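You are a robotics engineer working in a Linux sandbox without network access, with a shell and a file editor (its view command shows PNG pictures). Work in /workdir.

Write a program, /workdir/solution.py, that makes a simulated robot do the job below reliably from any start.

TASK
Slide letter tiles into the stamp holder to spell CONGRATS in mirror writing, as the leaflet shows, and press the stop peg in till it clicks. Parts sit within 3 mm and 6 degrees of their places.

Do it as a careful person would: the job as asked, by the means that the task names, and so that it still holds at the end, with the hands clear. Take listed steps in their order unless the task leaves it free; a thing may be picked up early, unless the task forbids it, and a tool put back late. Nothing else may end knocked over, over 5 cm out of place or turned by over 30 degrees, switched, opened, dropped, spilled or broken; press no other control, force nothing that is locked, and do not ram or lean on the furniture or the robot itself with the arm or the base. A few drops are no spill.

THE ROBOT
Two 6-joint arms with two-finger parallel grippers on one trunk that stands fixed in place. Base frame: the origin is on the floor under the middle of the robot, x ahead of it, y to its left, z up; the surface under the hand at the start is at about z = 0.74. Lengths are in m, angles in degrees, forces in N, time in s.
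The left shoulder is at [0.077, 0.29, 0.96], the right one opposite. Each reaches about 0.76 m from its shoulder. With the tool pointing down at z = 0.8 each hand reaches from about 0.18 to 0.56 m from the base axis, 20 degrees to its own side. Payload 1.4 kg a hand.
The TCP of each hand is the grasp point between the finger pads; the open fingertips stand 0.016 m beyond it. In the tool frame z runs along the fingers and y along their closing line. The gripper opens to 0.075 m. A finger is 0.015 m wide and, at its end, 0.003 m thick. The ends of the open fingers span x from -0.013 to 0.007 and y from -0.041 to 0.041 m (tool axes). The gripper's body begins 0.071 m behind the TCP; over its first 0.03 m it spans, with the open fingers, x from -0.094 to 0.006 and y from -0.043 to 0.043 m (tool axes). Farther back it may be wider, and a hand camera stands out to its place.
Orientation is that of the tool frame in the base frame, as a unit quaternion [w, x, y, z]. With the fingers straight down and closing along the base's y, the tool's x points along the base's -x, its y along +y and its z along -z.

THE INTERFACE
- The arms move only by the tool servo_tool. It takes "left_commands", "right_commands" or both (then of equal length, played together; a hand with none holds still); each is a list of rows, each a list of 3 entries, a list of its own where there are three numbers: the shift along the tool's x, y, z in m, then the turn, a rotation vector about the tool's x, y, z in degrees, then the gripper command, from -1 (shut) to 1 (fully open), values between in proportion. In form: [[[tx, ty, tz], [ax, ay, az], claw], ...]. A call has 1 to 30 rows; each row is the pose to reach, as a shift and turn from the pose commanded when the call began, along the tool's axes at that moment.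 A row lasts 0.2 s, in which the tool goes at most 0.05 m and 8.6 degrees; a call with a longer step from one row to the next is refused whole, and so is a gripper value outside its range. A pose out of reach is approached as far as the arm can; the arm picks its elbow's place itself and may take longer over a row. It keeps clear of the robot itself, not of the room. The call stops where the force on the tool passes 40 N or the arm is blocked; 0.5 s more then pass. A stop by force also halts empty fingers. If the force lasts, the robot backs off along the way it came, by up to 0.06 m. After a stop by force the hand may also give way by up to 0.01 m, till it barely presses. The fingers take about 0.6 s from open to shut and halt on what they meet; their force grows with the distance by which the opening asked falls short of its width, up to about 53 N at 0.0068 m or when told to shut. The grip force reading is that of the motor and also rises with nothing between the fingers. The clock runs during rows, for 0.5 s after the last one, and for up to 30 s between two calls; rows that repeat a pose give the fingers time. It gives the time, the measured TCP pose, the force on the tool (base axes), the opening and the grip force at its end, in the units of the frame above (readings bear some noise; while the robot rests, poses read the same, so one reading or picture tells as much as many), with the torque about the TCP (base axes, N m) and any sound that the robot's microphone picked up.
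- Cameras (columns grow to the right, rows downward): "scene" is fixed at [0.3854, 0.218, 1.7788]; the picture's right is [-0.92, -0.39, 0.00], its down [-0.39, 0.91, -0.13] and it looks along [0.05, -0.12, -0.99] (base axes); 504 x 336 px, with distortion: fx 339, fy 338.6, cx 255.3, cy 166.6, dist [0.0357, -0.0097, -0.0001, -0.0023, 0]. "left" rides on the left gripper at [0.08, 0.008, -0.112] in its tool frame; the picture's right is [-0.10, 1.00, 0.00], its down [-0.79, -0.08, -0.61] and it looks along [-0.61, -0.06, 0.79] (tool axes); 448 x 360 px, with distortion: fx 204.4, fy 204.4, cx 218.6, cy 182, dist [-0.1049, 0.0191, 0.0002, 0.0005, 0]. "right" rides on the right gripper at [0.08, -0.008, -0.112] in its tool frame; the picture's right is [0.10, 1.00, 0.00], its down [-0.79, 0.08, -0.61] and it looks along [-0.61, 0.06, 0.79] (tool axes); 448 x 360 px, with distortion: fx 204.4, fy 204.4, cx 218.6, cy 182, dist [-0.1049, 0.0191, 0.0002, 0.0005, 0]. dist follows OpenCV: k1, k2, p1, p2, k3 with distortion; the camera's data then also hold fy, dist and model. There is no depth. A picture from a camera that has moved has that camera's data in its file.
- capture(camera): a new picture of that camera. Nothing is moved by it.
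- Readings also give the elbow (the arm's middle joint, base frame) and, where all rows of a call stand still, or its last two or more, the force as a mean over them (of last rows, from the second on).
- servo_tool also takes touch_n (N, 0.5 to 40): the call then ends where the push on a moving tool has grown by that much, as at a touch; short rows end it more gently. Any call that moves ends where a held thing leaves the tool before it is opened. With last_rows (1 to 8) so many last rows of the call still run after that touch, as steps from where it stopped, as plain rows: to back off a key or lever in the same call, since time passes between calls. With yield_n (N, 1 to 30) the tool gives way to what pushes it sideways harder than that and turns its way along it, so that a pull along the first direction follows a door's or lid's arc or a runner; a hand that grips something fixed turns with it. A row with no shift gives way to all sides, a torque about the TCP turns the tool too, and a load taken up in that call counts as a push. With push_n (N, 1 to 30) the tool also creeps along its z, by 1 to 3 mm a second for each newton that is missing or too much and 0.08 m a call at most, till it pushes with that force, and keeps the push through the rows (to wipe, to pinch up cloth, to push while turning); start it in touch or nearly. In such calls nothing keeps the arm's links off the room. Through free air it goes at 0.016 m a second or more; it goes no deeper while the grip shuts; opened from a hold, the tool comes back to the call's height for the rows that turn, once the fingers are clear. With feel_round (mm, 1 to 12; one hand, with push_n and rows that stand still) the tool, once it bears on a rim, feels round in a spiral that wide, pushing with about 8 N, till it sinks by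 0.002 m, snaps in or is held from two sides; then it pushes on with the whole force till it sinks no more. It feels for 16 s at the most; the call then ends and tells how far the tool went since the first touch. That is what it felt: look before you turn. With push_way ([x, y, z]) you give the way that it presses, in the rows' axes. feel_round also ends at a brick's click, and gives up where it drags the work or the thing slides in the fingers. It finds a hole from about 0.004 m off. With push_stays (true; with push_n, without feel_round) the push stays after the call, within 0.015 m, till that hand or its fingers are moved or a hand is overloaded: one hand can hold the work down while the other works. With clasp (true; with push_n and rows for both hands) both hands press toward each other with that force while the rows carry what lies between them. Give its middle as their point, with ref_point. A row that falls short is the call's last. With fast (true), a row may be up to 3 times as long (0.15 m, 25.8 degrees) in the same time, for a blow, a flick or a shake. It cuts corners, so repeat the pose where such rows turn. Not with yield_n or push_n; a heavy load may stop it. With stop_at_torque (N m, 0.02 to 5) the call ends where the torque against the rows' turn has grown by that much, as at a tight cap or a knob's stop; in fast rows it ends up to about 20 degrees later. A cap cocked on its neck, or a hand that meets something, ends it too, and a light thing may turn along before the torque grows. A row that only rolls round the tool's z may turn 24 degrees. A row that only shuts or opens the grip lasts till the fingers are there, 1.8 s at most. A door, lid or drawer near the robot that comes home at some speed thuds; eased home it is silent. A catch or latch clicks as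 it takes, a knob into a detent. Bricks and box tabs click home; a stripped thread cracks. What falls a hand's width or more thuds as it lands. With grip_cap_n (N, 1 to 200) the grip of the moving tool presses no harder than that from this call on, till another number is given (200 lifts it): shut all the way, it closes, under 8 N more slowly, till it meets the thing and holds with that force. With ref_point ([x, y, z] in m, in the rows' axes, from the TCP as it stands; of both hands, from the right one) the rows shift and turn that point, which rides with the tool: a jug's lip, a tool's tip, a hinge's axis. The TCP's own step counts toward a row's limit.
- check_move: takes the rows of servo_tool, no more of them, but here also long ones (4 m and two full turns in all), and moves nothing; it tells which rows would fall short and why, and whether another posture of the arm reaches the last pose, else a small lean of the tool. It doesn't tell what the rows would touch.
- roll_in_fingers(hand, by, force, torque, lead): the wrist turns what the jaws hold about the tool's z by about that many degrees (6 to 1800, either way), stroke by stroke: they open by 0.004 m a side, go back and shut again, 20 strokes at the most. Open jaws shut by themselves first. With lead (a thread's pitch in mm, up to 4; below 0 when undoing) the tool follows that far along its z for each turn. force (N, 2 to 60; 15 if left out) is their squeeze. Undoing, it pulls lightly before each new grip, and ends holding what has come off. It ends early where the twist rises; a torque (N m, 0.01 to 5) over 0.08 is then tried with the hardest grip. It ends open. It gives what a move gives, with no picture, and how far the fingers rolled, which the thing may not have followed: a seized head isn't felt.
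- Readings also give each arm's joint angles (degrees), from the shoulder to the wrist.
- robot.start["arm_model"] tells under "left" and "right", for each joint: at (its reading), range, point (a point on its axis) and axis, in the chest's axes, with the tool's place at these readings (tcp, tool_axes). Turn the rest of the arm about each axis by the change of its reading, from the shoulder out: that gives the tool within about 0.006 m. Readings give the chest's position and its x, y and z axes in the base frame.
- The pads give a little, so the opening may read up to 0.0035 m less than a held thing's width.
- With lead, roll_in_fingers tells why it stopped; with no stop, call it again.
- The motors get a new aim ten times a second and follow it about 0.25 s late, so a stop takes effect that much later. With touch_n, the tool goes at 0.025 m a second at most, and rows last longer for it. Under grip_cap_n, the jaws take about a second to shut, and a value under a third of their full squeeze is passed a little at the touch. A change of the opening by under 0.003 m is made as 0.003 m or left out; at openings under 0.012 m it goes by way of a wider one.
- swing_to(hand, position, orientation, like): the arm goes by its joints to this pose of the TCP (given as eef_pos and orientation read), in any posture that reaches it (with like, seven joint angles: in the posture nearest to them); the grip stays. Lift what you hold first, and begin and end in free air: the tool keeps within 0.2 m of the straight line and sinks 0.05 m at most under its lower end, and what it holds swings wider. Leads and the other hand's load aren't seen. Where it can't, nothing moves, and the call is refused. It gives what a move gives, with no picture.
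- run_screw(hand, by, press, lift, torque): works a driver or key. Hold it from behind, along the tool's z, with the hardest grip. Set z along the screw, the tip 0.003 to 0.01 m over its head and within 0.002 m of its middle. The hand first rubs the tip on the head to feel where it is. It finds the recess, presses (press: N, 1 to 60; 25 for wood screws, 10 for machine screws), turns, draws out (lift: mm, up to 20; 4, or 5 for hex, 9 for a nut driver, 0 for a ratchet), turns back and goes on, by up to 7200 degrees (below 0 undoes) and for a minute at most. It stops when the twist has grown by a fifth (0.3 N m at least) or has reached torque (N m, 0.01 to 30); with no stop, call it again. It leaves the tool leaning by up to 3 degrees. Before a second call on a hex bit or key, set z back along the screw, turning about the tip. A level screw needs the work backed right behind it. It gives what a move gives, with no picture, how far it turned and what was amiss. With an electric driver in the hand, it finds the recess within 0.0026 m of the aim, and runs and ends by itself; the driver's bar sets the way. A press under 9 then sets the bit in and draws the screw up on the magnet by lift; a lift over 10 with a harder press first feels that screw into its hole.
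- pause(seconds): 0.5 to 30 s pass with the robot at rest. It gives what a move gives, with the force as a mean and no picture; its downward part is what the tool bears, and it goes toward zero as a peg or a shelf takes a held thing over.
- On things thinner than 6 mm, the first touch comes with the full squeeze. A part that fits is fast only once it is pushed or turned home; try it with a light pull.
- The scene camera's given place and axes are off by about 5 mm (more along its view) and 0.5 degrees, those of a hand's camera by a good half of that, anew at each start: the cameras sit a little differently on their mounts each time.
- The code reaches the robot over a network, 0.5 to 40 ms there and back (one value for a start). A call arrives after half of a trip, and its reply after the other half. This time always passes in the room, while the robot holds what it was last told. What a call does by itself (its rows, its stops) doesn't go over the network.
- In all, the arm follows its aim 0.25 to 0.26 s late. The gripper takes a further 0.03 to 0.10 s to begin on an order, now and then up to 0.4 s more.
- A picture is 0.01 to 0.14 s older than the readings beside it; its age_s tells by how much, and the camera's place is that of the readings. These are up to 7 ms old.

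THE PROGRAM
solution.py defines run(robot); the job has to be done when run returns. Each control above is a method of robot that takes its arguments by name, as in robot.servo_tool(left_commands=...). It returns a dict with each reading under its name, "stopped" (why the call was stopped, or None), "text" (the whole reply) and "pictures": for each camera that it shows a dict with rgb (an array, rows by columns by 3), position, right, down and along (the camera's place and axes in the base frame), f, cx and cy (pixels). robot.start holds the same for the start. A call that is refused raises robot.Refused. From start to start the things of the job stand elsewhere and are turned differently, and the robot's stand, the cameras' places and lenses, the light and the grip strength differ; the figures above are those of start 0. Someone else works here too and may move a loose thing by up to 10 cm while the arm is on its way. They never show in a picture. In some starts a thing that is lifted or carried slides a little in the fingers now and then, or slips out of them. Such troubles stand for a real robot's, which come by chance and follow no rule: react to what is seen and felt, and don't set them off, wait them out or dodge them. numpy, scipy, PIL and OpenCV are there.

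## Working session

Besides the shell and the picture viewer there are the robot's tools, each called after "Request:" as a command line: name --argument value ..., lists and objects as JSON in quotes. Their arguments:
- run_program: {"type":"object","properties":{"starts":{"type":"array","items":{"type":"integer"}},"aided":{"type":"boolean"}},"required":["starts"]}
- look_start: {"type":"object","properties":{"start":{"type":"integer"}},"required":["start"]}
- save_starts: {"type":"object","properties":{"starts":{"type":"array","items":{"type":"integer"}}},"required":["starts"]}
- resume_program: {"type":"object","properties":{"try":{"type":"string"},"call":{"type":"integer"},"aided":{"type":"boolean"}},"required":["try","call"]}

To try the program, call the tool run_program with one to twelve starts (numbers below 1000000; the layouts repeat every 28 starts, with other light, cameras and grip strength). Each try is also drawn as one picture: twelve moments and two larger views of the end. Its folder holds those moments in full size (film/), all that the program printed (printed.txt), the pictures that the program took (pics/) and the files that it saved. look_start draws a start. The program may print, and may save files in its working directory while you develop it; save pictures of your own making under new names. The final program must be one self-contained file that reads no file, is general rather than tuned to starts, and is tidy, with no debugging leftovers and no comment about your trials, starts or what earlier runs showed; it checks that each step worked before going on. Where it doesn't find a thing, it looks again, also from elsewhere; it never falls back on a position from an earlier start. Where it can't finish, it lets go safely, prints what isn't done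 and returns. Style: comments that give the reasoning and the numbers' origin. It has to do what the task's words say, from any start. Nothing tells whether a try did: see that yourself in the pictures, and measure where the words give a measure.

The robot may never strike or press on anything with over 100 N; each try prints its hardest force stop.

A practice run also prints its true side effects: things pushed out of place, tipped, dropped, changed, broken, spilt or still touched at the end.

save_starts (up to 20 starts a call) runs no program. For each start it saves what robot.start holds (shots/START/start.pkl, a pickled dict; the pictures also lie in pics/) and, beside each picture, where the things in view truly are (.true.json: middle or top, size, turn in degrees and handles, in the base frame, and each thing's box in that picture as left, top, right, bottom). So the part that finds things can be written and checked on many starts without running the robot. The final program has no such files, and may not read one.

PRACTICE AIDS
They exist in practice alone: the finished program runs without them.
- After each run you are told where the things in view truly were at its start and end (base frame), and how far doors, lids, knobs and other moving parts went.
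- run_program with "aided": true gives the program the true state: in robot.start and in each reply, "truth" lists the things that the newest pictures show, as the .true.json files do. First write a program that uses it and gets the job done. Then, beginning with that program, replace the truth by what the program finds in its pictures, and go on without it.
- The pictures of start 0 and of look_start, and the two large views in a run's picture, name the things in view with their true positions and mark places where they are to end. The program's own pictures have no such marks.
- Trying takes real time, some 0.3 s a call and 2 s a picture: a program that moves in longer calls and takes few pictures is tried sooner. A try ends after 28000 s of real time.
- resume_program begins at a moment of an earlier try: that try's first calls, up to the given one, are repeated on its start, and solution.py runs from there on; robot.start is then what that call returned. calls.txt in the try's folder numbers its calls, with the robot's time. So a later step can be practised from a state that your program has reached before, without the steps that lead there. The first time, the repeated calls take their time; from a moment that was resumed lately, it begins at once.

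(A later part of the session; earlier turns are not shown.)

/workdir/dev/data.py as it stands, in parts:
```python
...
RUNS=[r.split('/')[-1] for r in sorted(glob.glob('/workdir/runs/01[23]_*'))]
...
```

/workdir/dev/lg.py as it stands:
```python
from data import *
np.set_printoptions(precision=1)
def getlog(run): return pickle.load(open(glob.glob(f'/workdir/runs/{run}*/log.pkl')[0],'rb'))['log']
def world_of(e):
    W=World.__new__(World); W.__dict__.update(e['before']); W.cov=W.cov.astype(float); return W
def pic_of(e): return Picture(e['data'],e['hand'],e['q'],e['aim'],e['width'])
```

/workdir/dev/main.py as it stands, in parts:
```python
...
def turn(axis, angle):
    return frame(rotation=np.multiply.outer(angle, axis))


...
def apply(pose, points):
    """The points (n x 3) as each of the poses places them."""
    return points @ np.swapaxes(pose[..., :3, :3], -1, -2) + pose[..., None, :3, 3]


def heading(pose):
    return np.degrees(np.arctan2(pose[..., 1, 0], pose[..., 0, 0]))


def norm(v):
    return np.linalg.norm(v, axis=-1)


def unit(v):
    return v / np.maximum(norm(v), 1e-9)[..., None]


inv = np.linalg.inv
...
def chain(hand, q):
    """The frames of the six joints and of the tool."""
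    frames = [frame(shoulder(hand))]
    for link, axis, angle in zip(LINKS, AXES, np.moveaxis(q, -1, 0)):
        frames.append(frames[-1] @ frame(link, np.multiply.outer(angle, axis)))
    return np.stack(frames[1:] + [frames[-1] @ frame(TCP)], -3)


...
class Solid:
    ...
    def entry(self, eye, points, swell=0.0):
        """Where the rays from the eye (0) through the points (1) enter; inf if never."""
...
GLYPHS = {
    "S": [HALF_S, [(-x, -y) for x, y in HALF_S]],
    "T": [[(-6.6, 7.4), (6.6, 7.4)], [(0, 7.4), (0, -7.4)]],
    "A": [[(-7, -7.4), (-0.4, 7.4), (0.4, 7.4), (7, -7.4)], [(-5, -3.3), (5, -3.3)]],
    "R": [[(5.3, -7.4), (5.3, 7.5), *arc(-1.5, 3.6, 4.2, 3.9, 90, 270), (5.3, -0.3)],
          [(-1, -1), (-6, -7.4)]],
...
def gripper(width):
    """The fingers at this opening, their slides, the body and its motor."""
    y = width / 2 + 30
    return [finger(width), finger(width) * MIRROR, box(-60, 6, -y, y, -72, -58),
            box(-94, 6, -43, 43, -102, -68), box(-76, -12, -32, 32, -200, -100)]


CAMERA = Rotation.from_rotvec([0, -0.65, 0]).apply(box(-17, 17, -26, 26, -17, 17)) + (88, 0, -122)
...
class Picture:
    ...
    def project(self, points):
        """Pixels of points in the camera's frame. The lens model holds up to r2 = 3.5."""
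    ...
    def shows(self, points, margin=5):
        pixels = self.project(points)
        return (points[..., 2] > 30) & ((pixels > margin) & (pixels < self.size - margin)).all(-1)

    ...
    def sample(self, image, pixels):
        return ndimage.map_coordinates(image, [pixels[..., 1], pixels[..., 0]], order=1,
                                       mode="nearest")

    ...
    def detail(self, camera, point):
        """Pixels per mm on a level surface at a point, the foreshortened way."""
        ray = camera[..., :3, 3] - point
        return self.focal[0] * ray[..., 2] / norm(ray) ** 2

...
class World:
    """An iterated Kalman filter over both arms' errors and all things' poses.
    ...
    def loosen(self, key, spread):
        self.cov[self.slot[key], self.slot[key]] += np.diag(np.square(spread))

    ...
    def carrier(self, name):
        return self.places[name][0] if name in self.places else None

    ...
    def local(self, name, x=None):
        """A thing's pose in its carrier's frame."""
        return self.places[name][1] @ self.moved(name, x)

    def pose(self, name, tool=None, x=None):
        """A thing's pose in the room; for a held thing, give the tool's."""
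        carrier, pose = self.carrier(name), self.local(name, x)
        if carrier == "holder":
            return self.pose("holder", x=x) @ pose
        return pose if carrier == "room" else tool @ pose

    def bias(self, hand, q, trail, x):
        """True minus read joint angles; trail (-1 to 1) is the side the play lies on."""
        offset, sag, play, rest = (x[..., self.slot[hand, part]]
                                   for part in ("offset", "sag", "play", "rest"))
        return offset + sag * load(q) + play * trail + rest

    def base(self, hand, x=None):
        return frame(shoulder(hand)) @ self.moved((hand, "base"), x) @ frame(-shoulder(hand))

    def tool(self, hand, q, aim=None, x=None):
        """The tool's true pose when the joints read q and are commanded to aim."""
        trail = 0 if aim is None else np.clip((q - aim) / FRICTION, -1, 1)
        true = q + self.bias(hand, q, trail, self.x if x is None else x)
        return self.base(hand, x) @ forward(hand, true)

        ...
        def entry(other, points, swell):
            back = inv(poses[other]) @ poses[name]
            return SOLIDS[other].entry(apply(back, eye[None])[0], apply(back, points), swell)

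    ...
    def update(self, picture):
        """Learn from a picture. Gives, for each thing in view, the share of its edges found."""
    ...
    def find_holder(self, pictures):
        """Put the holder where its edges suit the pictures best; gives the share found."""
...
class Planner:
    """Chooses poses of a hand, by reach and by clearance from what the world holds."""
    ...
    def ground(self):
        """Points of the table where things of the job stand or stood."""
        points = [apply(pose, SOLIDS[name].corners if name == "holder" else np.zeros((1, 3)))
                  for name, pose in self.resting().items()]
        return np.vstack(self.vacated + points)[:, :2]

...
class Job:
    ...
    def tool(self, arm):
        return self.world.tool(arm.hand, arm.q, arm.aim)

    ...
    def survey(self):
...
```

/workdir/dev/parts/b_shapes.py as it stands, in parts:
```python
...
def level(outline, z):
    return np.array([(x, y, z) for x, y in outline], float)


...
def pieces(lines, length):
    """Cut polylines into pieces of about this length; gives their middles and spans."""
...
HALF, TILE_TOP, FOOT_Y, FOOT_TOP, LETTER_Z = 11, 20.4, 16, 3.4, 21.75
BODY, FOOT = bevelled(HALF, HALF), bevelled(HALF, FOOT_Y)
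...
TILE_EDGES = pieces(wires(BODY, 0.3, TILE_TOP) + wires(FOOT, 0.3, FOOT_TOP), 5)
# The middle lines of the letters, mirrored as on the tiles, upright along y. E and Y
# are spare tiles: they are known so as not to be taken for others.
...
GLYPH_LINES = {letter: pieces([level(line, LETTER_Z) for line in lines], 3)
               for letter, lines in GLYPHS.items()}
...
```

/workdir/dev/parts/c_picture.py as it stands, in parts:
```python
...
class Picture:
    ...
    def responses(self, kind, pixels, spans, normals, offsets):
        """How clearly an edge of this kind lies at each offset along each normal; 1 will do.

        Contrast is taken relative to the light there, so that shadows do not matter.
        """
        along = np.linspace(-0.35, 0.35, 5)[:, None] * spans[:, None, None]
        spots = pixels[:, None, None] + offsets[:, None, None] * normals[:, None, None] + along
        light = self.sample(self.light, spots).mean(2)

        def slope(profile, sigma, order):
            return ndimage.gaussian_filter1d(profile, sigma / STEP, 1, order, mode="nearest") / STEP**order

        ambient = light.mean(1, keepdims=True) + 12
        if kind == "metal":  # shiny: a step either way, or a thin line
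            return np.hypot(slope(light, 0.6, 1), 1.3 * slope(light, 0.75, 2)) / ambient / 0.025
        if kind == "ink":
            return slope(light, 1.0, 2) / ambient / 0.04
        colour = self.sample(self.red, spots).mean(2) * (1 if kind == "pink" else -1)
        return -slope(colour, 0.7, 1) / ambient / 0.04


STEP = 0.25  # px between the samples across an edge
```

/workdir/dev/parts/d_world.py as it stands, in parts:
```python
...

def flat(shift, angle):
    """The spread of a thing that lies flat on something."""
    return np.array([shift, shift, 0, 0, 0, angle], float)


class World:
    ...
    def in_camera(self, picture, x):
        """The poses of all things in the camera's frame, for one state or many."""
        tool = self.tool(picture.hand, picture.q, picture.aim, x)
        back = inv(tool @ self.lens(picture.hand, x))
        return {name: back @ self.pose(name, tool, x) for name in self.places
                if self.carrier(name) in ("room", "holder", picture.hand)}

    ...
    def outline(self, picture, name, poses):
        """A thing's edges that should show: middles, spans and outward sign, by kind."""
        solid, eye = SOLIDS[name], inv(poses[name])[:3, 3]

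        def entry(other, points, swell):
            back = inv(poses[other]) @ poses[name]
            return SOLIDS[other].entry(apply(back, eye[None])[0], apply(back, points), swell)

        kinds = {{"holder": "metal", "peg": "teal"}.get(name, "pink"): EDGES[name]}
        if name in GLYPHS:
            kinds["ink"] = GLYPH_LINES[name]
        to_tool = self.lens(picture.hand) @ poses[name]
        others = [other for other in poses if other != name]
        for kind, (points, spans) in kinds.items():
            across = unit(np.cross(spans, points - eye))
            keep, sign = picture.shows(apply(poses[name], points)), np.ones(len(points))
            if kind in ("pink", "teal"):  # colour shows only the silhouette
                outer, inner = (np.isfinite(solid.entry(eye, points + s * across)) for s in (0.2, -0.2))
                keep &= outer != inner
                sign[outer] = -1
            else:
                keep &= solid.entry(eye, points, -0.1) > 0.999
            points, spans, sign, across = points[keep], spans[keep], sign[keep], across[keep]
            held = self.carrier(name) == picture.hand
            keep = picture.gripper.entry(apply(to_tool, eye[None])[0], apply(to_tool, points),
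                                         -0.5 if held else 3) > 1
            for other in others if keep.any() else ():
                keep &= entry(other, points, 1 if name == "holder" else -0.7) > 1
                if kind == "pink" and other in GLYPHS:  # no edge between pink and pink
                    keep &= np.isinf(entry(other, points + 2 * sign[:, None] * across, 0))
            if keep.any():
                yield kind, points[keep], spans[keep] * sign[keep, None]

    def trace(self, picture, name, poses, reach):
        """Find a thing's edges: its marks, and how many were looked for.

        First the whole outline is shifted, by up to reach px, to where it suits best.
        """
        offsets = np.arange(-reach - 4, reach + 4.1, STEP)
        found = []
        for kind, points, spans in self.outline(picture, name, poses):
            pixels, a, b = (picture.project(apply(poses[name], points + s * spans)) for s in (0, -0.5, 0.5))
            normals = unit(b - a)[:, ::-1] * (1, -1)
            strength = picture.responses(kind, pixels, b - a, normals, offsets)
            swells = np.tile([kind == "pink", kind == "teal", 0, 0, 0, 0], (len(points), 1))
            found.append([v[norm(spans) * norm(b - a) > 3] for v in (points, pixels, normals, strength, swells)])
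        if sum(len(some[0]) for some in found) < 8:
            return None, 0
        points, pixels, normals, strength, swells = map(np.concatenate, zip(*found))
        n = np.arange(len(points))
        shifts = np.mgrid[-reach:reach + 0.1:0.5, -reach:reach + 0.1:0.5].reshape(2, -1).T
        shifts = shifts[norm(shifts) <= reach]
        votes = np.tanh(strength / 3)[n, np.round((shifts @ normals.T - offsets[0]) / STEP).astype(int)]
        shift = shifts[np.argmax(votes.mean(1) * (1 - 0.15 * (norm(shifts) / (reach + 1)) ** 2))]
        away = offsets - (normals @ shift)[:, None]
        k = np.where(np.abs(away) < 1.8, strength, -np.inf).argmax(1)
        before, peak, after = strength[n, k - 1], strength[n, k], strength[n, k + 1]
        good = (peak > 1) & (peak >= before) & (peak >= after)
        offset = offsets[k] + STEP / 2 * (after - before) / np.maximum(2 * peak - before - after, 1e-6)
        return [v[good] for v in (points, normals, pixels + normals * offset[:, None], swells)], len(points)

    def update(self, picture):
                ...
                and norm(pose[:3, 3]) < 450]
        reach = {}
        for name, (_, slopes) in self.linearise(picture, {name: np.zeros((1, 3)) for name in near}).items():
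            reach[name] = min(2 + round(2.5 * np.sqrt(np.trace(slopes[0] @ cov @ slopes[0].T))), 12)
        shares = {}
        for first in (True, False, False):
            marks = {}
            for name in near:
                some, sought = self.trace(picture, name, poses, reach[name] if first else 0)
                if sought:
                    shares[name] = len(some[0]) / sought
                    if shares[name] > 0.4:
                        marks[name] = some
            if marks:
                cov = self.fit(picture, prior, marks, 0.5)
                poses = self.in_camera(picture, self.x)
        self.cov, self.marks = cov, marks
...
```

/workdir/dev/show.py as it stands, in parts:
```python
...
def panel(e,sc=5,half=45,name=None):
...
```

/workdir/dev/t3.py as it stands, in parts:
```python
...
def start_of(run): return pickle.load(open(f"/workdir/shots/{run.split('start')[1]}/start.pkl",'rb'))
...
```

View /workdir/dev/m.png

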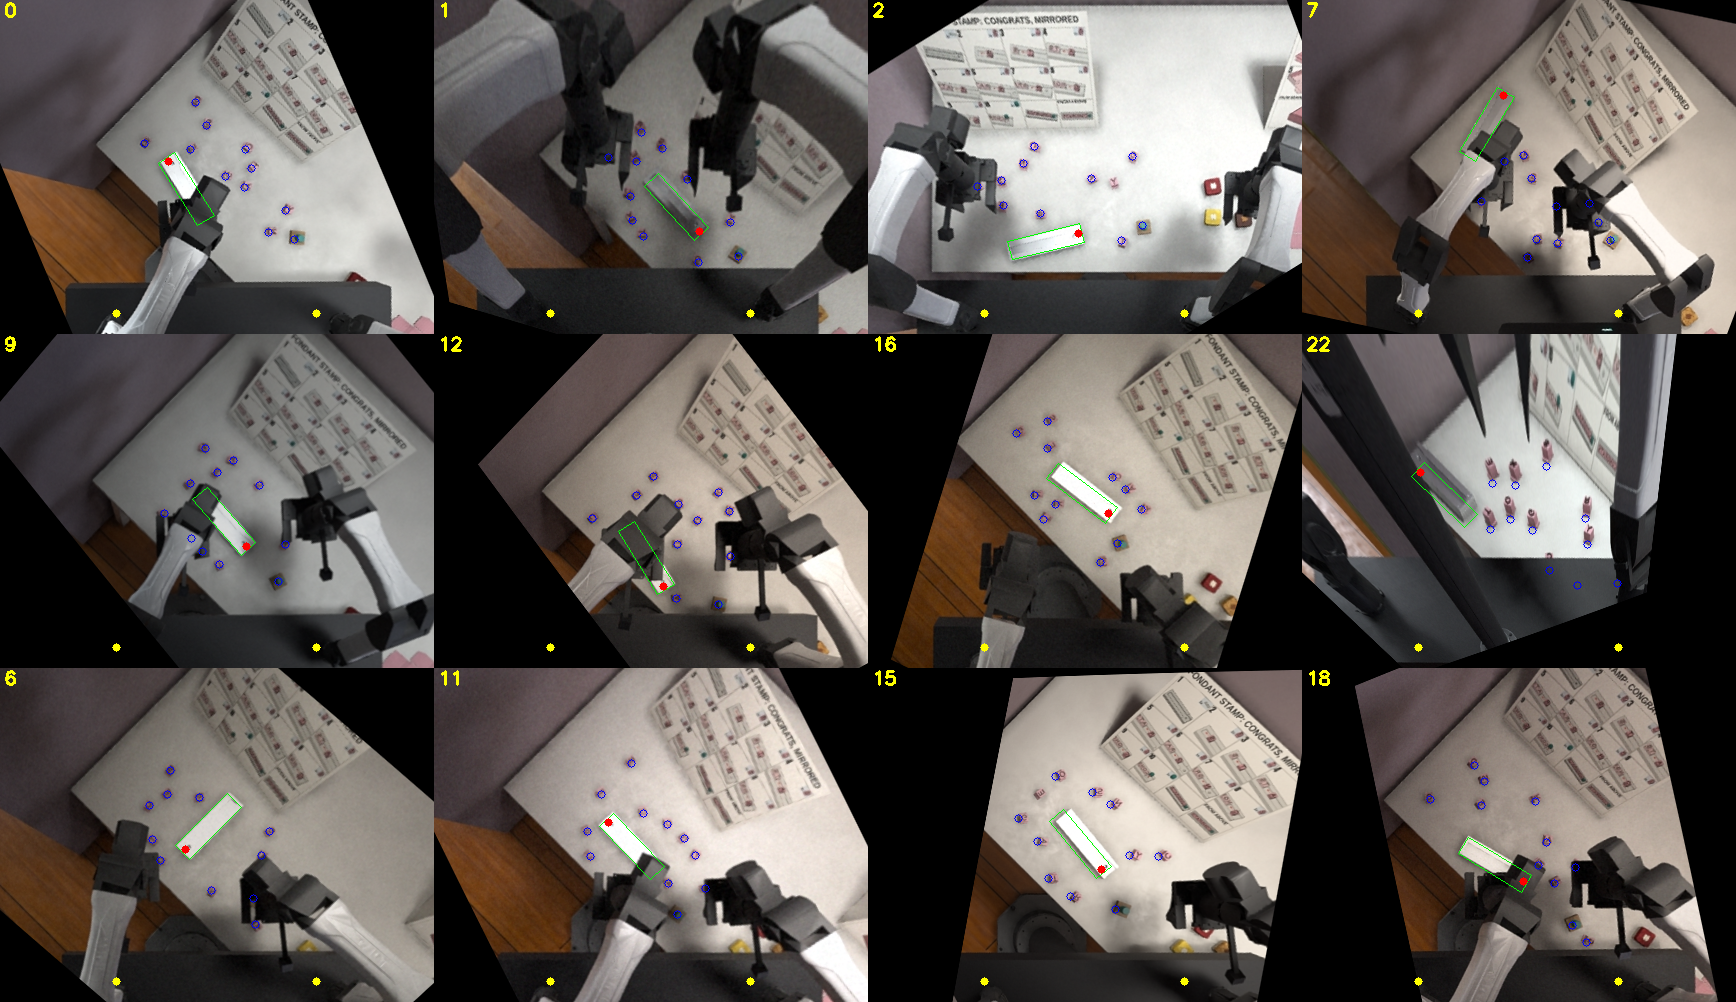

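```bash
cd /workdir/dev; cat t3.py | head -30; cat > t11.py <<'EOF'
from lg import *
import cv2
from t3 import start_of
def find_wall(W,pictures,inside):
    cell=5
    spots=np.moveaxis(np.mgrid[0:1000:cell,-700:700:cell,0:1][...,0],0,-1)+0.0
    fall,cover=0,1
    for picture in pictures:
        camera,lens=W.camera(picture),W.lens(picture.hand)
        points=apply(inv(camera),spots)
        seen=picture.shows(points)&(picture.detail(camera,spots)>0.08)
        seen[seen]=picture.gripper.entry(lens[:3,3],apply(lens,points[seen]),10)>1
        light=np.log(picture.sample(picture.light,picture.project(points))+12)
        slope=np.stack(np.gradient(light),-1)
        fall,cover=fall-seen[...,None]*slope/(norm(slope)[...,None]+0.1),cover+seen[...,None]
    fall=(fall/cover).reshape(-1,2)
    res=[]
    for angle in np.radians(range(-120,121,1)):
        out=np.array([np.cos(angle),np.sin(angle)])
        gaps=(spots[...,:2].reshape(-1,2)@out-(inside@out).max())/cell
        near=(gaps>0)&(gaps<60)
        sums=ndimage.gaussian_filter1d(np.bincount(gaps[near].astype(int),(fall@out)[near],60),1)*cell
        res.append((sums.max(),np.degrees(angle),(inside@out).max()+cell*(sums.argmax()+0.5),cell*(sums.argmax()+.5)))
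    res=np.array(res); a=res[res[:,0].argmax()]; r2=res[abs(res[:,1]-a[1])>25]
    return a,r2[r2[:,0].argmax()],fall.reshape(200,280,2)
if __name__=='__main__':
  ims=[]
  for run in RUNS+['017_start9','017_start12','017_start22','017_start16']:
    if run.startswith('017'):
        L=[e for e in getlog(run) if e['kind']=='snap']; pics=[pic_of(e) for e in L[:16]]; W=world_of(L[16])
    else:
        L=survey(run); W=World(start_of(run.split('_')[1])); pics=[e['P'] for e in L[:16]]
        for p in pics: W.update(p)
        W.find_holder(pics)
    P=Planner(W); t0=time.time()
    a,b,f=find_wall(W,pics,np.vstack([P.ground(),(60,380),(60,-380)]))
    print(run,a,b,round(time.time()-t0,1))
    im=cv2.cvtColor(np.clip(norm(f)*500,0,255).astype(np.uint8),cv2.COLOR_GRAY2BGR)
    for l,c in((a,(0,0,255)),(b,(255,0,0))):
        n=np.array([np.cos(np.radians(l[1])),np.sin(np.radians(l[1]))])
        for t in range(-900,900,40):
            p=n*l[2]+t*n[::-1]*(1,-1); cv2.circle(im,(int((p[1]+700)/5),int(p[0]/5)),1,c,-1)
    ims.append(im[::-1,::-1])
  while len(ims)%5: ims.append(ims[0]*0)
  cv2.imwrite('m.png',np.vstack([np.hstack(ims[i:i+5]) for i in range(0,len(ims),5)]))
EOF
python t11.py
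```

```text
from data import *
def align(W,T):
    N=[n for n in W.places if n in T and n!='holder']; A=np.array([W.pose(n)[:2,3] for n in N]); B=np.array([T[n][:2,3] for n in N])
    a,b=A-A.mean(0),B-B.mean(0); th=np.degrees(np.arctan2((a[:,0]*b[:,1]-a[:,1]*b[:,0]).sum(),(a*b).sum()))
    return frame([*B.mean(0),0],th*Z)@frame([*-A.mean(0),0])
def start_of(run): return pickle.load(open(f"/workdir/shots/{run.split('start')[1]}/start.pkl",'rb'))
def report(W,T):
    G=align(W,T); out=[]
    for n in W.places:
        if n not in T: continue
        e=twist(inv(T[n])@G@W.pose(n)); per=180 if n in REVERSIBLE else 360
        out.append('%s %.1f,%.0f'%(n,norm(e[:2]),0 if n=='peg' else (e[5]+per/2)%per-per/2))
    print('   ',twist(G)[[0,1,5]],' | '.join(out),'missing',set(SOLIDS)-set(W.places))
if __name__=='__main__':
  for run in sys.argv[1:] or RUNS:
    log=survey(run); W=World(start_of(run)); t0=time.time(); put=W.put; puts=[]
    W.put=lambda n,*a:(puts.append(n),put(n,*a))
    for e in log:
        sh=W.update(e['P'])
        if len(sys.argv)==2: print(e['hand'],' '.join('%s %.2f'%kv for kv in sh.items()),puts); puts.clear()
    print(run,round(time.time()-t0,1),''.join(puts)); report(W,log[-1]['T'])
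    for h in SIDE:
        if len(sys.argv)>1: print('   ',*[W.x[W.slot[h,p]] for p in ARM_ERRORS][:5],np.sqrt(W.cov.diagonal()[W.slot[h,'mount']]))
012_start1 [323.   45.  617.3 147.5] [131.3 -37.  542.6  72.5] 0.4
012_start4 [204.7  45.  754.3 212.5] [145.1 -57.  528.  127.5] 0.4
012_start7 [238.2  45.  609.1  42.5] [155.7 -54.  490.9  92.5] 0.4
012_start8 [250.2  46.  661.5 132.5] [134.5 -44.  503.6  47.5] 0.4
013_start10 [253.5  45.  665.1 212.5] [160.1 -42.  599.8  57.5] 0.4
013_start13 [249.1  44.  657.5 162.5] [146.9 -28.  652.2  97.5] 0.4
013_start16 [179.   44.  770.3 217.5] [146.6 -56.  527.5 122.5] 0.4
013_start18 [237.   44.  715.4 212.5] [172.1 -45.  562.2  97.5] 0.4
013_start20 [193.9  44.  829.5 232.5] [126.7 -62.  431.2  67.5] 0.4
013_start22 [243.2  45.  669.3  27.5] [132.5 -46.  526.6  47.5] 0.4
017_start9 [301.6  45.  666.6 217.5] [167.2 -45.  556.4  77.5] 0.4
017_start12 [303.1  45.  623.4 172.5] [137.8 -42.  585.9  52.5] 0.4
017_start22 [218.5  45.  668.9  27.5] [136.5 -47.  520.1  47.5] 0.4
017_start16 [191.4  45.  758.7 212.5] [143.8 -55.  533.  122.5] 0.4
```

View /workdir/dev/m.png

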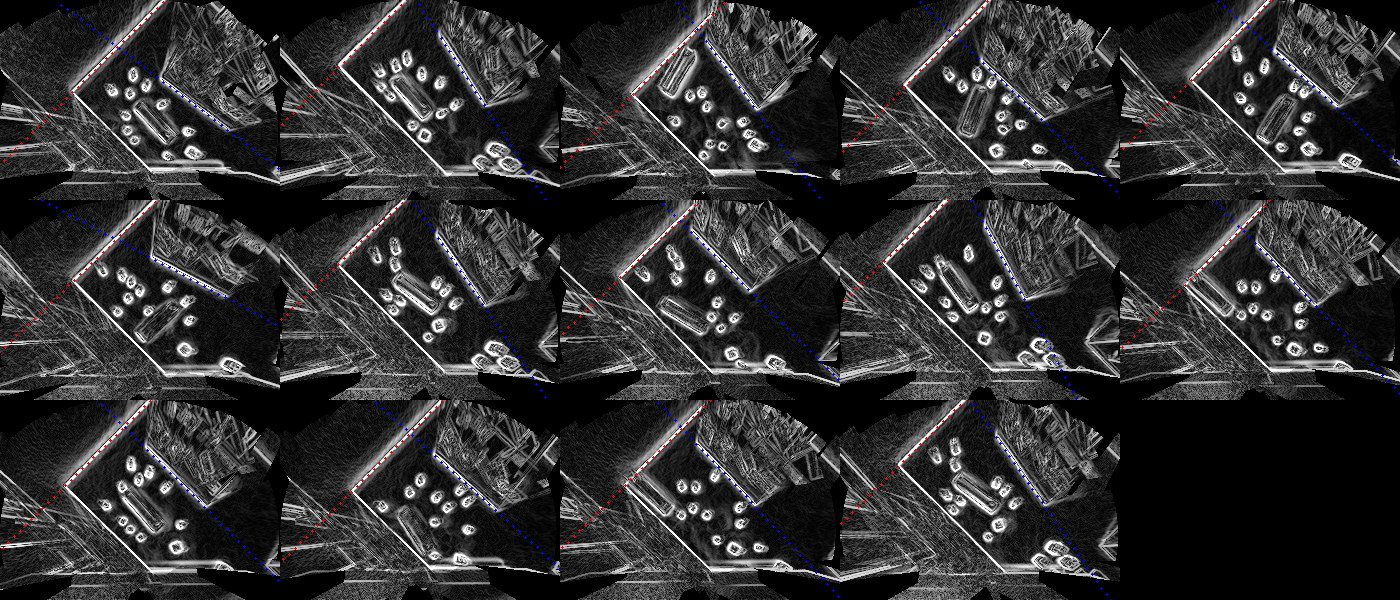

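```bash
cd /workdir/dev; cat > t12.py <<'EOF'
from lg import *
L=[e for e in getlog('017_start22') if e['kind']=='snap']
n=np.array([1,1,0])/2**.5
for e in L:
    if e['n'] in(133,135,144,153,162,173,176):
        W=world_of(e); q=e['q']+W.bias('left',e['q'],0,W.x); F=W.base('left')@chain('left',q); T=F[-1]
        print(e['n'],q,'frames',668.9-F[:,:3,3]@n,'z',F[:,2,3]); print('    parts',[round((668.9-apply(T,p)@n).min()) for p in [*gripper(21),CAMERA]],'n in tool',T[:3,:3].T@n*100,'in wristpitch',F[3,:3,:3].T@n*100)
EOF
python t12.py; python lay3.py 3 4 5 8 10 13 14 17 19 20 21 23 24 25 26 27; python -c "
import cv2;i=cv2.imread('m.png');cv2.imwrite('m.png',cv2.resize(i,None,fx=.75,fy=.75,interpolation=cv2.INTER_AREA))"
```

```text
133 [ -3.5  60.   53.4  56.2 -11.3 -44.3] frames [408.7 395.4 245.5  80.   70.2  70.2  66.4] z [220.8 221.1 356.7 318.4 245.8 245.8  73.9]
    parts [28, 31, 23, -7, 20, 160] n in tool [-95.9   5.2  27.7] in wristpitch [-65.   74.8  13.2]
135 [ -3.5  61.   54.5  54.3 -11.5 -45.8] frames [408.1 394.9 243.5  79.1  69.4  69.4  65.4] z [220.6 220.9 353.  306.2 233.6 233.6  61.7]
    parts [28, 30, 23, -7, 19, 159] n in tool [-96.    2.7  27.8] in wristpitch [-65.   74.9  13.1]
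144 [ -3.4  61.8  54.4  54.4 -12.2 -45.8] frames [407.9 394.6 241.8  77.3  68.2  68.2  64.1] z [220.4 220.8 350.1 300.8 228.  228.   56.1]
    parts [27, 28, 22, -8, 18, 158] n in tool [-96.    2.3  27.9] in wristpitch [-65.3  74.7  12.3]
153 [ -3.3  61.9  54.4  54.9 -12.2 -44.5] frames [407.8 394.5 241.5  77.   68.4  68.4  65.4] z [220.2 220.6 349.6 299.7 226.8 226.8  54.9]
    parts [27, 29, 22, -8, 18, 158] n in tool [-96.1   4.3  27.2] in wristpitch [-65.5  74.7  11.6]
162 [ -3.4  62.   54.2  55.  -12.2 -44.6] frames [407.7 394.4 241.4  77.   68.3  68.3  65.4] z [220.1 220.5 349.2 299.7 226.8 226.8  54.9]
    parts [27, 29, 22, -8, 18, 158] n in tool [-96.1   4.3  27.2] in wristpitch [-65.4  74.7  11.7]
173 [ -3.2  58.7  62.7  47.3 -12.3 -46. ] frames [407.7 394.4 246.2  84.6  73.8  73.8  65.4] z [220.  220.4 362.6 291.4 219.2 219.2  47.4]
    parts [31, 31, 25, -4, 23, 162] n in tool [-95.3   1.5  30.2] in wristpitch [-65.1  74.5  14.7]
176 [ -3.5  56.4  58.7  54.2 -12.2 -46.1] frames [407.8 394.5 251.1  86.5  76.3  76.3  69.6] z [220.  220.5 371.2 326.6 254.2 254.2  82.3]
    parts [34, 35, 28, -1, 26, 165] n in tool [-95.6   2.1  29.3] in wristpitch [-64.8  74.9  13.8]
```

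View /workdir/dev/m.png

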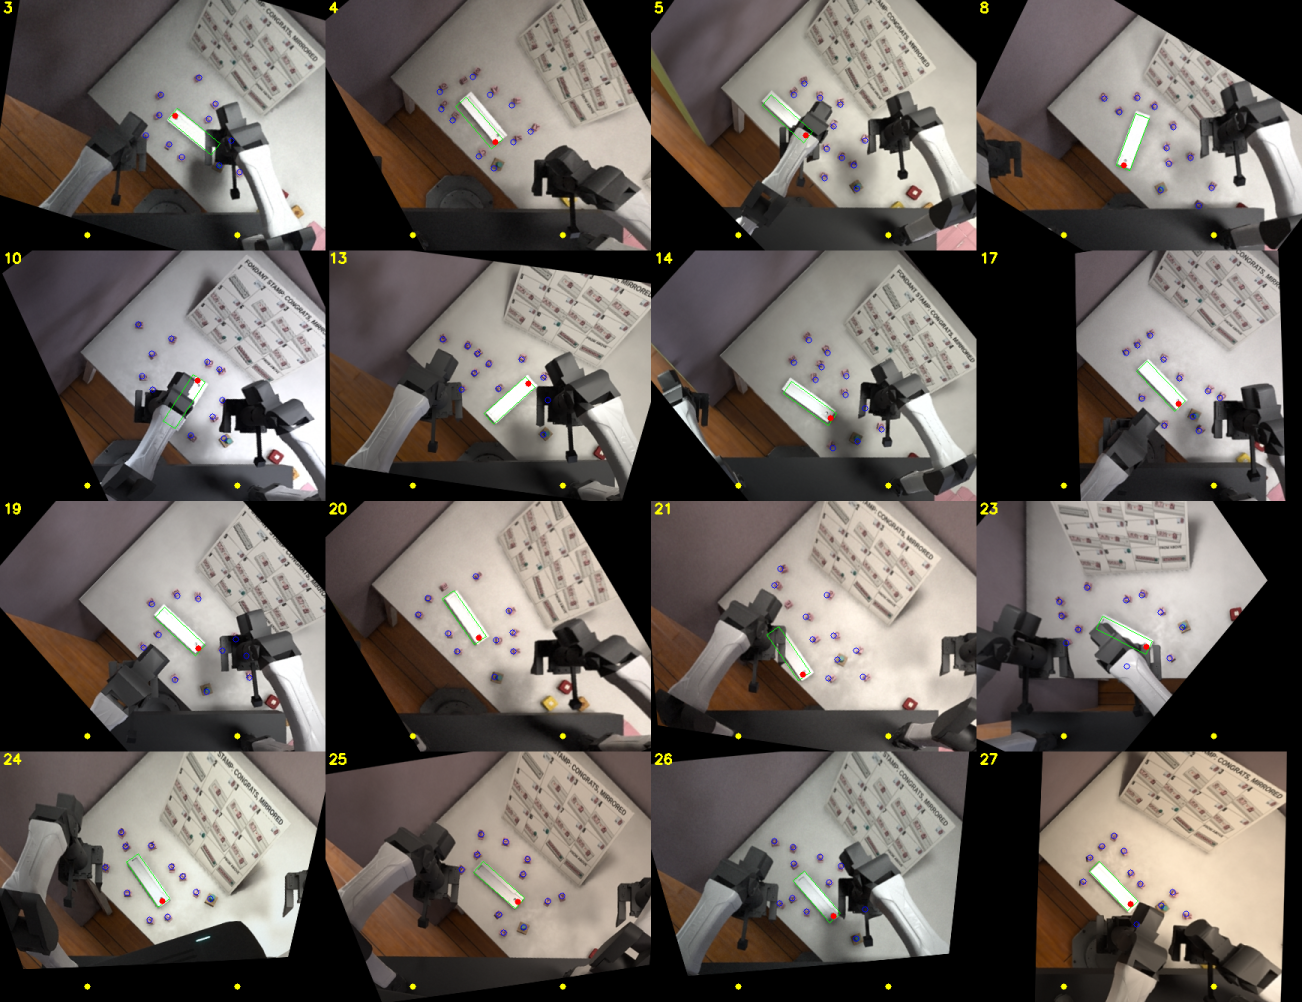

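```bash
cd /workdir/dev; cp -r parts parts_017; cat > t13.py <<'EOF'
from lg import *
import main
def cases(runs):
    for r in runs:
        for e in getlog(r):
            if e['kind']=='snap' and e['name'] in GLYPHS and e['where'] in('seat','let_go','slide','take','stand_down') and 'T' in e and e['name'] in e['T']: yield r,e
def evaluate(runs,verbose=False):
    R={}
    for r,e in cases(runs):
        W=world_of(e); P=pic_of(e); n=e['name']
        if n not in W.places: continue
        held=W.carrier(n)==e['hand']
        if held:
            sq=np.abs(np.round(W.local(n)[1,:3])); W.loosen(n,[*(2*(1-sq)),*(4*sq)])
        elif W.carrier(n)=='holder': W.loosen(n,(2,0,0,0,0,2))
        sh=W.update(P); tool=W.tool(P.hand,P.q,P.aim); E=inv(W.pose('holder'))@W.pose(n,tool)
        h,t=e['T']['holder'],e['T'][n]; tr=apply(turn(Z,-h[1]),(t[0]-h[0]*(1,1,0))[None])[0]
        d=apply(E,np.array([[0,0,12.]]))[0]-tr; tilt=np.degrees(np.arccos(min(E[2,2],1))); dy=(heading(E)-(t[1]-h[1])+90)%180-90
        key='held' if held and e['where'] in('seat','let_go') else W.carrier(n) if not held else 'held0'
        R.setdefault(key,[]).append([*d,tilt-t[2],dy,sh.get(n,-1)*10])
        if verbose: print(r,e['n'],e['where'],key,np.array(R[key][-1]))
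    for k,v in R.items():
        v=np.array(v); print(k,len(v),'mean',v.mean(0),'rms',np.sqrt((v**2).mean(0))[:5],'share',np.percentile(v[:,5],[0,10,50]))
if __name__=='__main__': evaluate(['017_start9','017_start12','017_start16','017_start22'],len(sys.argv)>1)
EOF
python t13.py; ls ../runs
```

```text
room 43 mean [0.1 0.1 0.  0.  0.1 7.4] rms [0.6 1.7 0.  0.  0.3] share [3.3 4.8 8. ]
held0 11 mean [-0.1 -0.7  0.3  1.7  0.   7.7] rms [0.9 1.4 0.7 2.5 0.6] share [6.  6.5 7.9]
held 35 mean [ 0.7 -0.5  0.9 -2.1 -1.4  7.5] rms [1.2 0.8 1.5 3.6 2.6] share [4.8 6.3 7.6]
holder 10 mean [-0.1 -0.1  0.   0.  -0.1  7.4] rms [0.4 0.7 0.  0.  1.1] share [5.2 5.3 7.7]
002_start1
004_start8
005_start8
006_start8
007_start0
007_start24
007_start27
007_start5
008_start8
009_start8
010_start8
011_start8
012_start1
012_start4
012_start7
012_start8
013_start10
013_start13
013_start16
013_start18
013_start20
013_start22
014_start1
015_start12
015_start2
015_start9
016_start12
017_start12
017_start16
017_start22
017_start9
```

```bash
cd /workdir/dev; python - <<'EOF'
import re
p='parts/c_picture.py'; s=open(p).read()
old=s[s.index("        ambient = light.mean(1, keepdims=True) + 12"):s.index("STEP = 0.25")]
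new='''        ambient = light.mean(1, keepdims=True) + 12
        if kind == "metal":  # shiny: a step either way, or a thin line
            return np.hypot(slope(light, 0.6, 1), 1.3 * slope(light, 0.75, 2)) / ambient / 0.025
        if kind == "ink":
            return slope(light, 1.0, 2) / ambient / 0.04
        if kind == "crease":
            return np.abs(slope(light, 0.7, 1)) / ambient / KC
        # A coloured thing's outline. In the hand's shadow, brightness tells more than colour.
        colour = self.sample(self.red, spots).mean(2) * (1 if kind == "pink" else -1)
        fading = np.maximum(-slope(colour, 0.7, 1), 0)
        return np.hypot(fading / KR, slope(light, 0.7, 1) / KL) / ambient


KC, KR, KL = 0.04, 0.03, 0.06
'''
s=s.replace(old,new); open(p,'w').write(s)
p='parts/b_shapes.py'; s=open(p).read()
s=s.replace("# The middle lines of the letters","TILE_RIM = pieces([level(BODY, TILE_TOP)], 5)\n# The middle lines of the letters"); open(p,'w').write(s)
p='parts/d_world.py'; s=open(p).read()
s=s.replace('''            kinds["ink"] = GLYPH_LINES[name]
''','''            kinds.update(ink=GLYPH_LINES[name], crease=TILE_RIM)
''')
old=s[s.index('''            if kind in ("pink", "teal"):  # colour'''):s.index("            points, spans, sign, across = points[keep]")]
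new='''            outer, inner = (np.isfinite(solid.entry(eye, points + s * across)) for s in (0.2, -0.2))
            if kind in ("pink", "teal"):  # colour shows only the silhouette
                keep &= outer != inner
                sign[outer] = -1
            else:
                keep &= (solid.entry(eye, points, -0.1) > 0.999) & (outer & inner | (kind != "crease"))
'''
s=s.replace(old,new); open(p,'w').write(s)
EOF
python t13.py; cat > t14.py <<'EOF'
from t13 import *
R={}
for r,e in cases(['017_start9','017_start12','017_start16','017_start22']):
    W=world_of(e); P=pic_of(e); W.update(P); poses=W.in_camera(P,W.x)
    for n in poses:
        if n not in GLYPHS or norm(poses[n][:3,3])>190: continue
        for kind,pts,sp in W.outline(P,n,poses):
            px,a,b=(P.project(apply(poses[n],pts+s*sp)) for s in (0,-.5,.5)); nr=unit(b-a)[:,::-1]*(1,-1); off=np.arange(-4,4.1,STEP)
            st=P.responses(kind,px,b-a,nr,off); st[:,abs(off)>2.5]=0; k=st.argmax(1)
            c=P.project(apply(poses[n],np.array([[0,0,TILE_TOP if kind=='crease' else 10.]])))[0]; sg=np.sign(((px-c)*nr).sum(1))
            for p,s_,o,g,l in zip(pts,st.max(1),off[k],sg,norm(sp)):
                if l>2.5 and kind!='ink': R.setdefault((kind,'top' if p[2]>20 else 'bottom' if p[2]<.5 else 'foottop' if 3.3<p[2]<3.5 else 'vert'),[]).append((s_,o*g))
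for k,v in R.items():
    v=np.array(v); g=v[v[:,0]>1]; print(k,len(v),'found %.2f'%(len(g)/len(v)),'strength',np.percentile(v[:,0],[10,50,90]),'offset out',np.percentile(g[:,1],[10,25,50,75,90]))
EOF
python t14.py
```

```text
room 43 mean [0.1 0.  0.  0.  0.  9.3] rms [0.6 1.7 0.  0.  0.5] share [7.8 8.6 9.4]
held0 11 mean [-0.  -1.   0.4  0.8  0.   9.1] rms [1.3 1.6 0.8 1.5 0.6] share [8.4 8.5 9.4]
held 35 mean [ 0.4  0.   0.7 -2.5 -1.2  8.8] rms [1.1 0.5 1.1 3.7 2.2] share [8.1 8.3 8.7]
holder 10 mean [-0.1 -0.1  0.   0.  -0.   9.2] rms [0.3 0.7 0.  0.  1.6] share [8.4 8.9 9.2]
('pink', 'bottom') 1656 found 0.99 strength [1.8 2.9 5.8] offset out [-0.5 -0.2  0.   0.5  1.2]
('pink', 'top') 1490 found 0.99 strength [ 2.3  4.6 10.3] offset out [-1.2 -0.5  0.   0.5  1.5]
('pink', 'vert') 1332 found 0.99 strength [2.1 3.7 7.1] offset out [-1.  -0.5 -0.2  0.   0.2]
('pink', 'foottop') 719 found 1.00 strength [2.  3.1 5.5] offset out [-0.8 -0.5 -0.2  0.   0.2]
('crease', 'top') 853 found 0.96 strength [1.6 4.9 9.3] offset out [-2.5 -2.  -0.8 -0.2  0.2]
```

```bash
cd /workdir/dev; python t13.py v | grep held | cut -c5-; cat > t15.py <<'EOF'
from show import *
ims=[]
for r,n in (('017_start9',85),('017_start16',97),('017_start16',139),('017_start22',135)):
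    e=[e for e in getlog(r) if e['kind']=='snap' and e['n']==n][0]; W=world_of(e); nm=e['name']
    sq=np.abs(np.round(W.local(nm)[1,:3])); W.loosen(nm,[*(2*(1-sq)),*(4*sq)]); e['before']=W.__dict__
    e['data']=dict(e['data']); im=panel(e,7,32); ims.append((255*(im/255)**0.6).astype(np.uint8))
cv2.imwrite('m.png',np.hstack(ims))
EOF
python t15.py
```

```text
start9 55 take held0 [-0.4 -0.  -0.1  2.4 -0.9  9.5]
start9 57 seat held [ 0.2 -0.2  0.6 -2.8 -0.4  9.8]
start9 59 seat held [ 0.6 -0.3  0.5 -1.4 -0.9  9.1]
start9 67 seat held [ 0.1  0.5  1.3 -0.3  0.   8.5]
start9 70 let_go held [-0.2 -0.7  1.  -0.4  0.2  8.5]
start9 75 seat held [ 0.5 -0.4  1.4 -3.6 -2.   8.4]
start9 77 seat held [ 0.4  0.4  0.7 -5.2 -3.3  8.6]
start9 85 seat held [ 0.7 -0.   1.4 -5.1 -3.6  8.2]
start9 88 let_go held [-0.1 -0.3  1.4 -3.6 -3.5  8.2]
start9 93 seat held [ 0.4  0.3  1.5 -6.  -2.4  8.4]
start9 95 seat held [ 1.2  0.3  0.7 -7.1 -3.1  8.7]
start9 103 seat held [ 0.9  0.   0.4 -6.2 -3.4  8.7]
start9 106 let_go held [ 0.2  0.4  0.5 -4.6 -3.5  8.6]
start9 111 seat held [ 0.8  0.8  0.5 -6.7 -3.6  8.1]
start9 113 seat held [ 0.1 -0.4  1.4 -7.2 -3.4  8.7]
start9 120 seat held [ 0.1  0.3  1.1 -6.4 -3.9  8.4]
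start9 122 seat held [ 0.7  0.1  1.5 -6.7 -4.4  8.3]
start9 125 let_go held [ 0.3 -0.3  1.3 -4.  -4.6  8.1]
start12 148 take held0 [ 1.2  1.7 -0.5  1.  -0.4  9.4]
start12 151 seat held [-0.4 -1.  -0.3  1.4 -0.4  9.3]
start12 153 seat held [-0.8 -0.6 -0.4  1.3 -0.6  9.2]
start12 155 seat held [-1.1 -0.5 -0.2  2.1 -1.1  9. ]
start12 158 let_go held [-1.3  0.   0.1  0.3 -1.2  8.8]
start16 66 take held0 [ 0.3 -1.3  0.8  0.6  0.7  9.6]
start16 68 stand_down held0 [ 0.3 -0.6 -0.2 -0.6  0.1  9.1]
start16 85 take held0 [0.2 0.3 1.  0.5 0.4 9.8]
start16 87 seat held [ 0.3 -0.1  1.2 -1.  -0.2  9.8]
start16 89 seat held [ 0.6 -1.   1.8 -0.8  0.3  9.1]
start16 94 seat held [ 0.2 -0.1  1.4 -2.8 -0.3  9.4]
start16 97 let_go held [ 0.2 -0.8  1.9 -3.2 -0.1  8.3]
start16 133 take held0 [ 0.2 -0.9  0.9  1.2  1.1  9.4]
start16 135 seat held [-0.1  0.5  1.4  1.2  0.5  8.9]
start16 137 seat held [-0.6  0.6  1.   1.3  1.3  8.8]
start16 139 seat held [-0.5  0.5  1.1 -0.8  0.6  8.8]
start16 142 let_go held [-0.6  0.1  2.  -0.6  1.2  8.4]
start22 98 take held0 [ 2.6 -1.8  0.9  2.2  0.4  9.5]
start22 100 stand_down held0 [-2.9 -1.4  1.7 -2.1 -0.2  8.6]
start22 117 take held0 [-0.6 -2.7 -0.6  1.6 -0.3  8.4]
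start22 119 stand_down held0 [-0.3 -1.6 -0.   1.4 -0.8  8.8]
start22 131 take held0 [-0.9 -2.5  0.6  0.8  0.   8.5]
start22 133 seat held [1.1 0.7 0.1 0.9 0.8 9.2]
start22 135 seat held [ 1.9  0.6 -1.1  0.5  0.4  9.2]
start22 144 seat held [ 3.6  0.3 -0.8 -1.6  0.7  8.8]
start22 153 seat held [ 2.5  0.6 -1.1 -2.1  0.7  9. ]
start22 162 seat held [ 3.2  0.1 -1.4 -2.7  0.8  8.6]
start22 173 let_go held [ 0.5 -0.1 -0.  -2.3  1.2  8.8]
0 11 mean [-0.  -1.   0.4  0.8  0.   9.1] rms [1.3 1.6 0.8 1.5 0.6] share [8.4 8.5 9.4]
 35 mean [ 0.4  0.   0.7 -2.5 -1.2  8.8] rms [1.1 0.5 1.1 3.7 2.2] share [8.1 8.3 8.7]
```

View /workdir/dev/m.png

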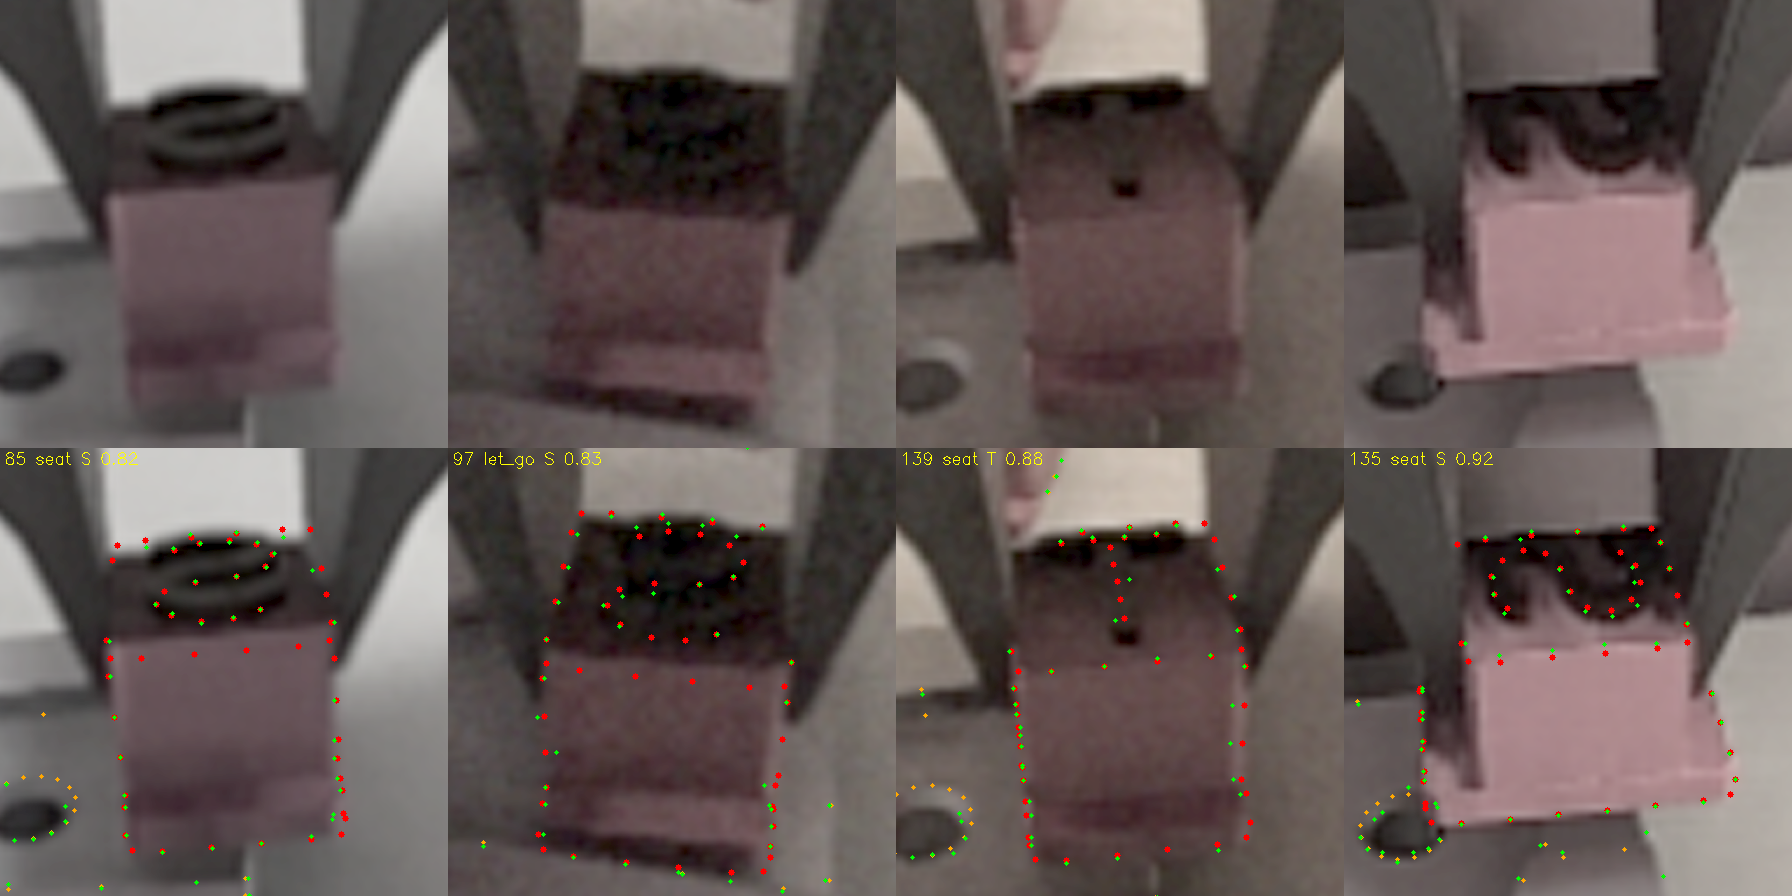

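```bash
cd /workdir/dev; python - <<'EOF'
p='parts/d_world.py'; s=open(p).read()
s=s.replace("def trace(self, picture, name, poses, reach):","def trace(self, picture, name, poses, reach, leeway=1.8):")
s=s.replace("np.arange(-reach - 4, reach + 4.1, STEP)","np.arange(-reach - 5, reach + 5.1, STEP)")
s=s.replace("np.where(np.abs(away) < 1.8, strength","np.where(np.abs(away) < leeway, strength")
s=s.replace("self.trace(picture, name, poses, reach[name] if first else 0)","self.trace(picture, name, poses, reach[name] if first else 0, LW if first and self.carrier(name) == hand else 1.8)")
s=s.replace("def flat(","LW = 3.5\ndef flat(")
open(p,'w').write(s)
EOF
python t13.py; sed -i 's/or norm(poses\[n\]\[:3,3\])>190/or norm(poses[n][:3,3])>160 or W.carrier(n)!="room"/' t14.py; python t14.py;  python t13.py v | grep "held " | awk 'NR%2' | cut -c5-
```

```text
room 43 mean [0.1 0.  0.  0.  0.  9.3] rms [0.6 1.7 0.  0.  0.5] share [7.8 8.6 9.3]
held0 11 mean [ 0.  -1.   0.4  0.8  0.   9.1] rms [1.2 1.6 0.8 1.6 0.6] share [8.1 8.5 9.3]
held 35 mean [ 0.5  0.   0.7 -2.2 -1.2  8.8] rms [1.1 0.5 1.1 3.7 2.2] share [8.1 8.3 8.8]
holder 10 mean [-0.1 -0.1  0.   0.  -0.   9.2] rms [0.3 0.7 0.  0.  1.6] share [8.4 8.9 9.2]
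('pink', 'bottom') 783 found 0.99 strength [1.6 2.5 5. ] offset out [-0.5  0.   0.2  1.   1.5]
('pink', 'top') 788 found 0.99 strength [ 2.3  4.3 10.3] offset out [-1.2 -0.5  0.   0.8  2.2]
('pink', 'vert') 602 found 0.99 strength [1.8 3.7 7.6] offset out [-0.8 -0.5 -0.2  0.   0.2]
('pink', 'foottop') 318 found 1.00 strength [1.8 2.7 4.3] offset out [-0.8 -0.2  0.   0.2  0.5]
('crease', 'top') 440 found 0.94 strength [1.4 4.  9.3] offset out [-2.5 -1.5 -0.8 -0.2  0.5]
start9 57 seat held [ 0.2 -0.2  0.6 -2.8 -0.4  9.8]
start9 67 seat held [ 0.1  0.5  1.2 -1.3  0.   8.9]
start9 75 seat held [ 0.5 -0.4  1.4 -3.5 -2.   8.4]
start9 85 seat held [ 0.7 -0.   1.4 -5.1 -3.6  8.2]
start9 93 seat held [ 0.4  0.3  1.5 -6.  -2.4  8.4]
start9 103 seat held [ 0.9  0.   0.4 -6.2 -3.4  8.7]
start9 111 seat held [ 0.8  0.8  0.5 -6.7 -3.6  8.1]
start9 120 seat held [ 0.1  0.3  1.1 -6.4 -3.9  8.4]
start9 125 let_go held [ 0.3 -0.3  1.3 -4.  -4.6  8.1]
start12 153 seat held [-0.9 -0.6 -0.3  1.1 -0.6  8.8]
start12 158 let_go held [-1.3  0.   0.1  0.4 -1.2  8.8]
start16 89 seat held [ 0.6 -1.   1.8 -0.8  0.3  9.1]
start16 97 let_go held [ 0.2 -0.8  1.8 -3.4 -0.1  8.3]
start16 137 seat held [-0.6  0.6  1.   1.3  1.3  8.8]
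start16 142 let_go held [-0.6  0.1  2.  -0.6  1.2  8.4]
start22 135 seat held [ 1.9  0.6 -1.1  0.5  0.4  9.2]
start22 153 seat held [ 2.5  0.6 -1.  -0.4  0.8  9.4]
start22 173 let_go held [0.7 0.  0.  0.  1.1 9.2]
```

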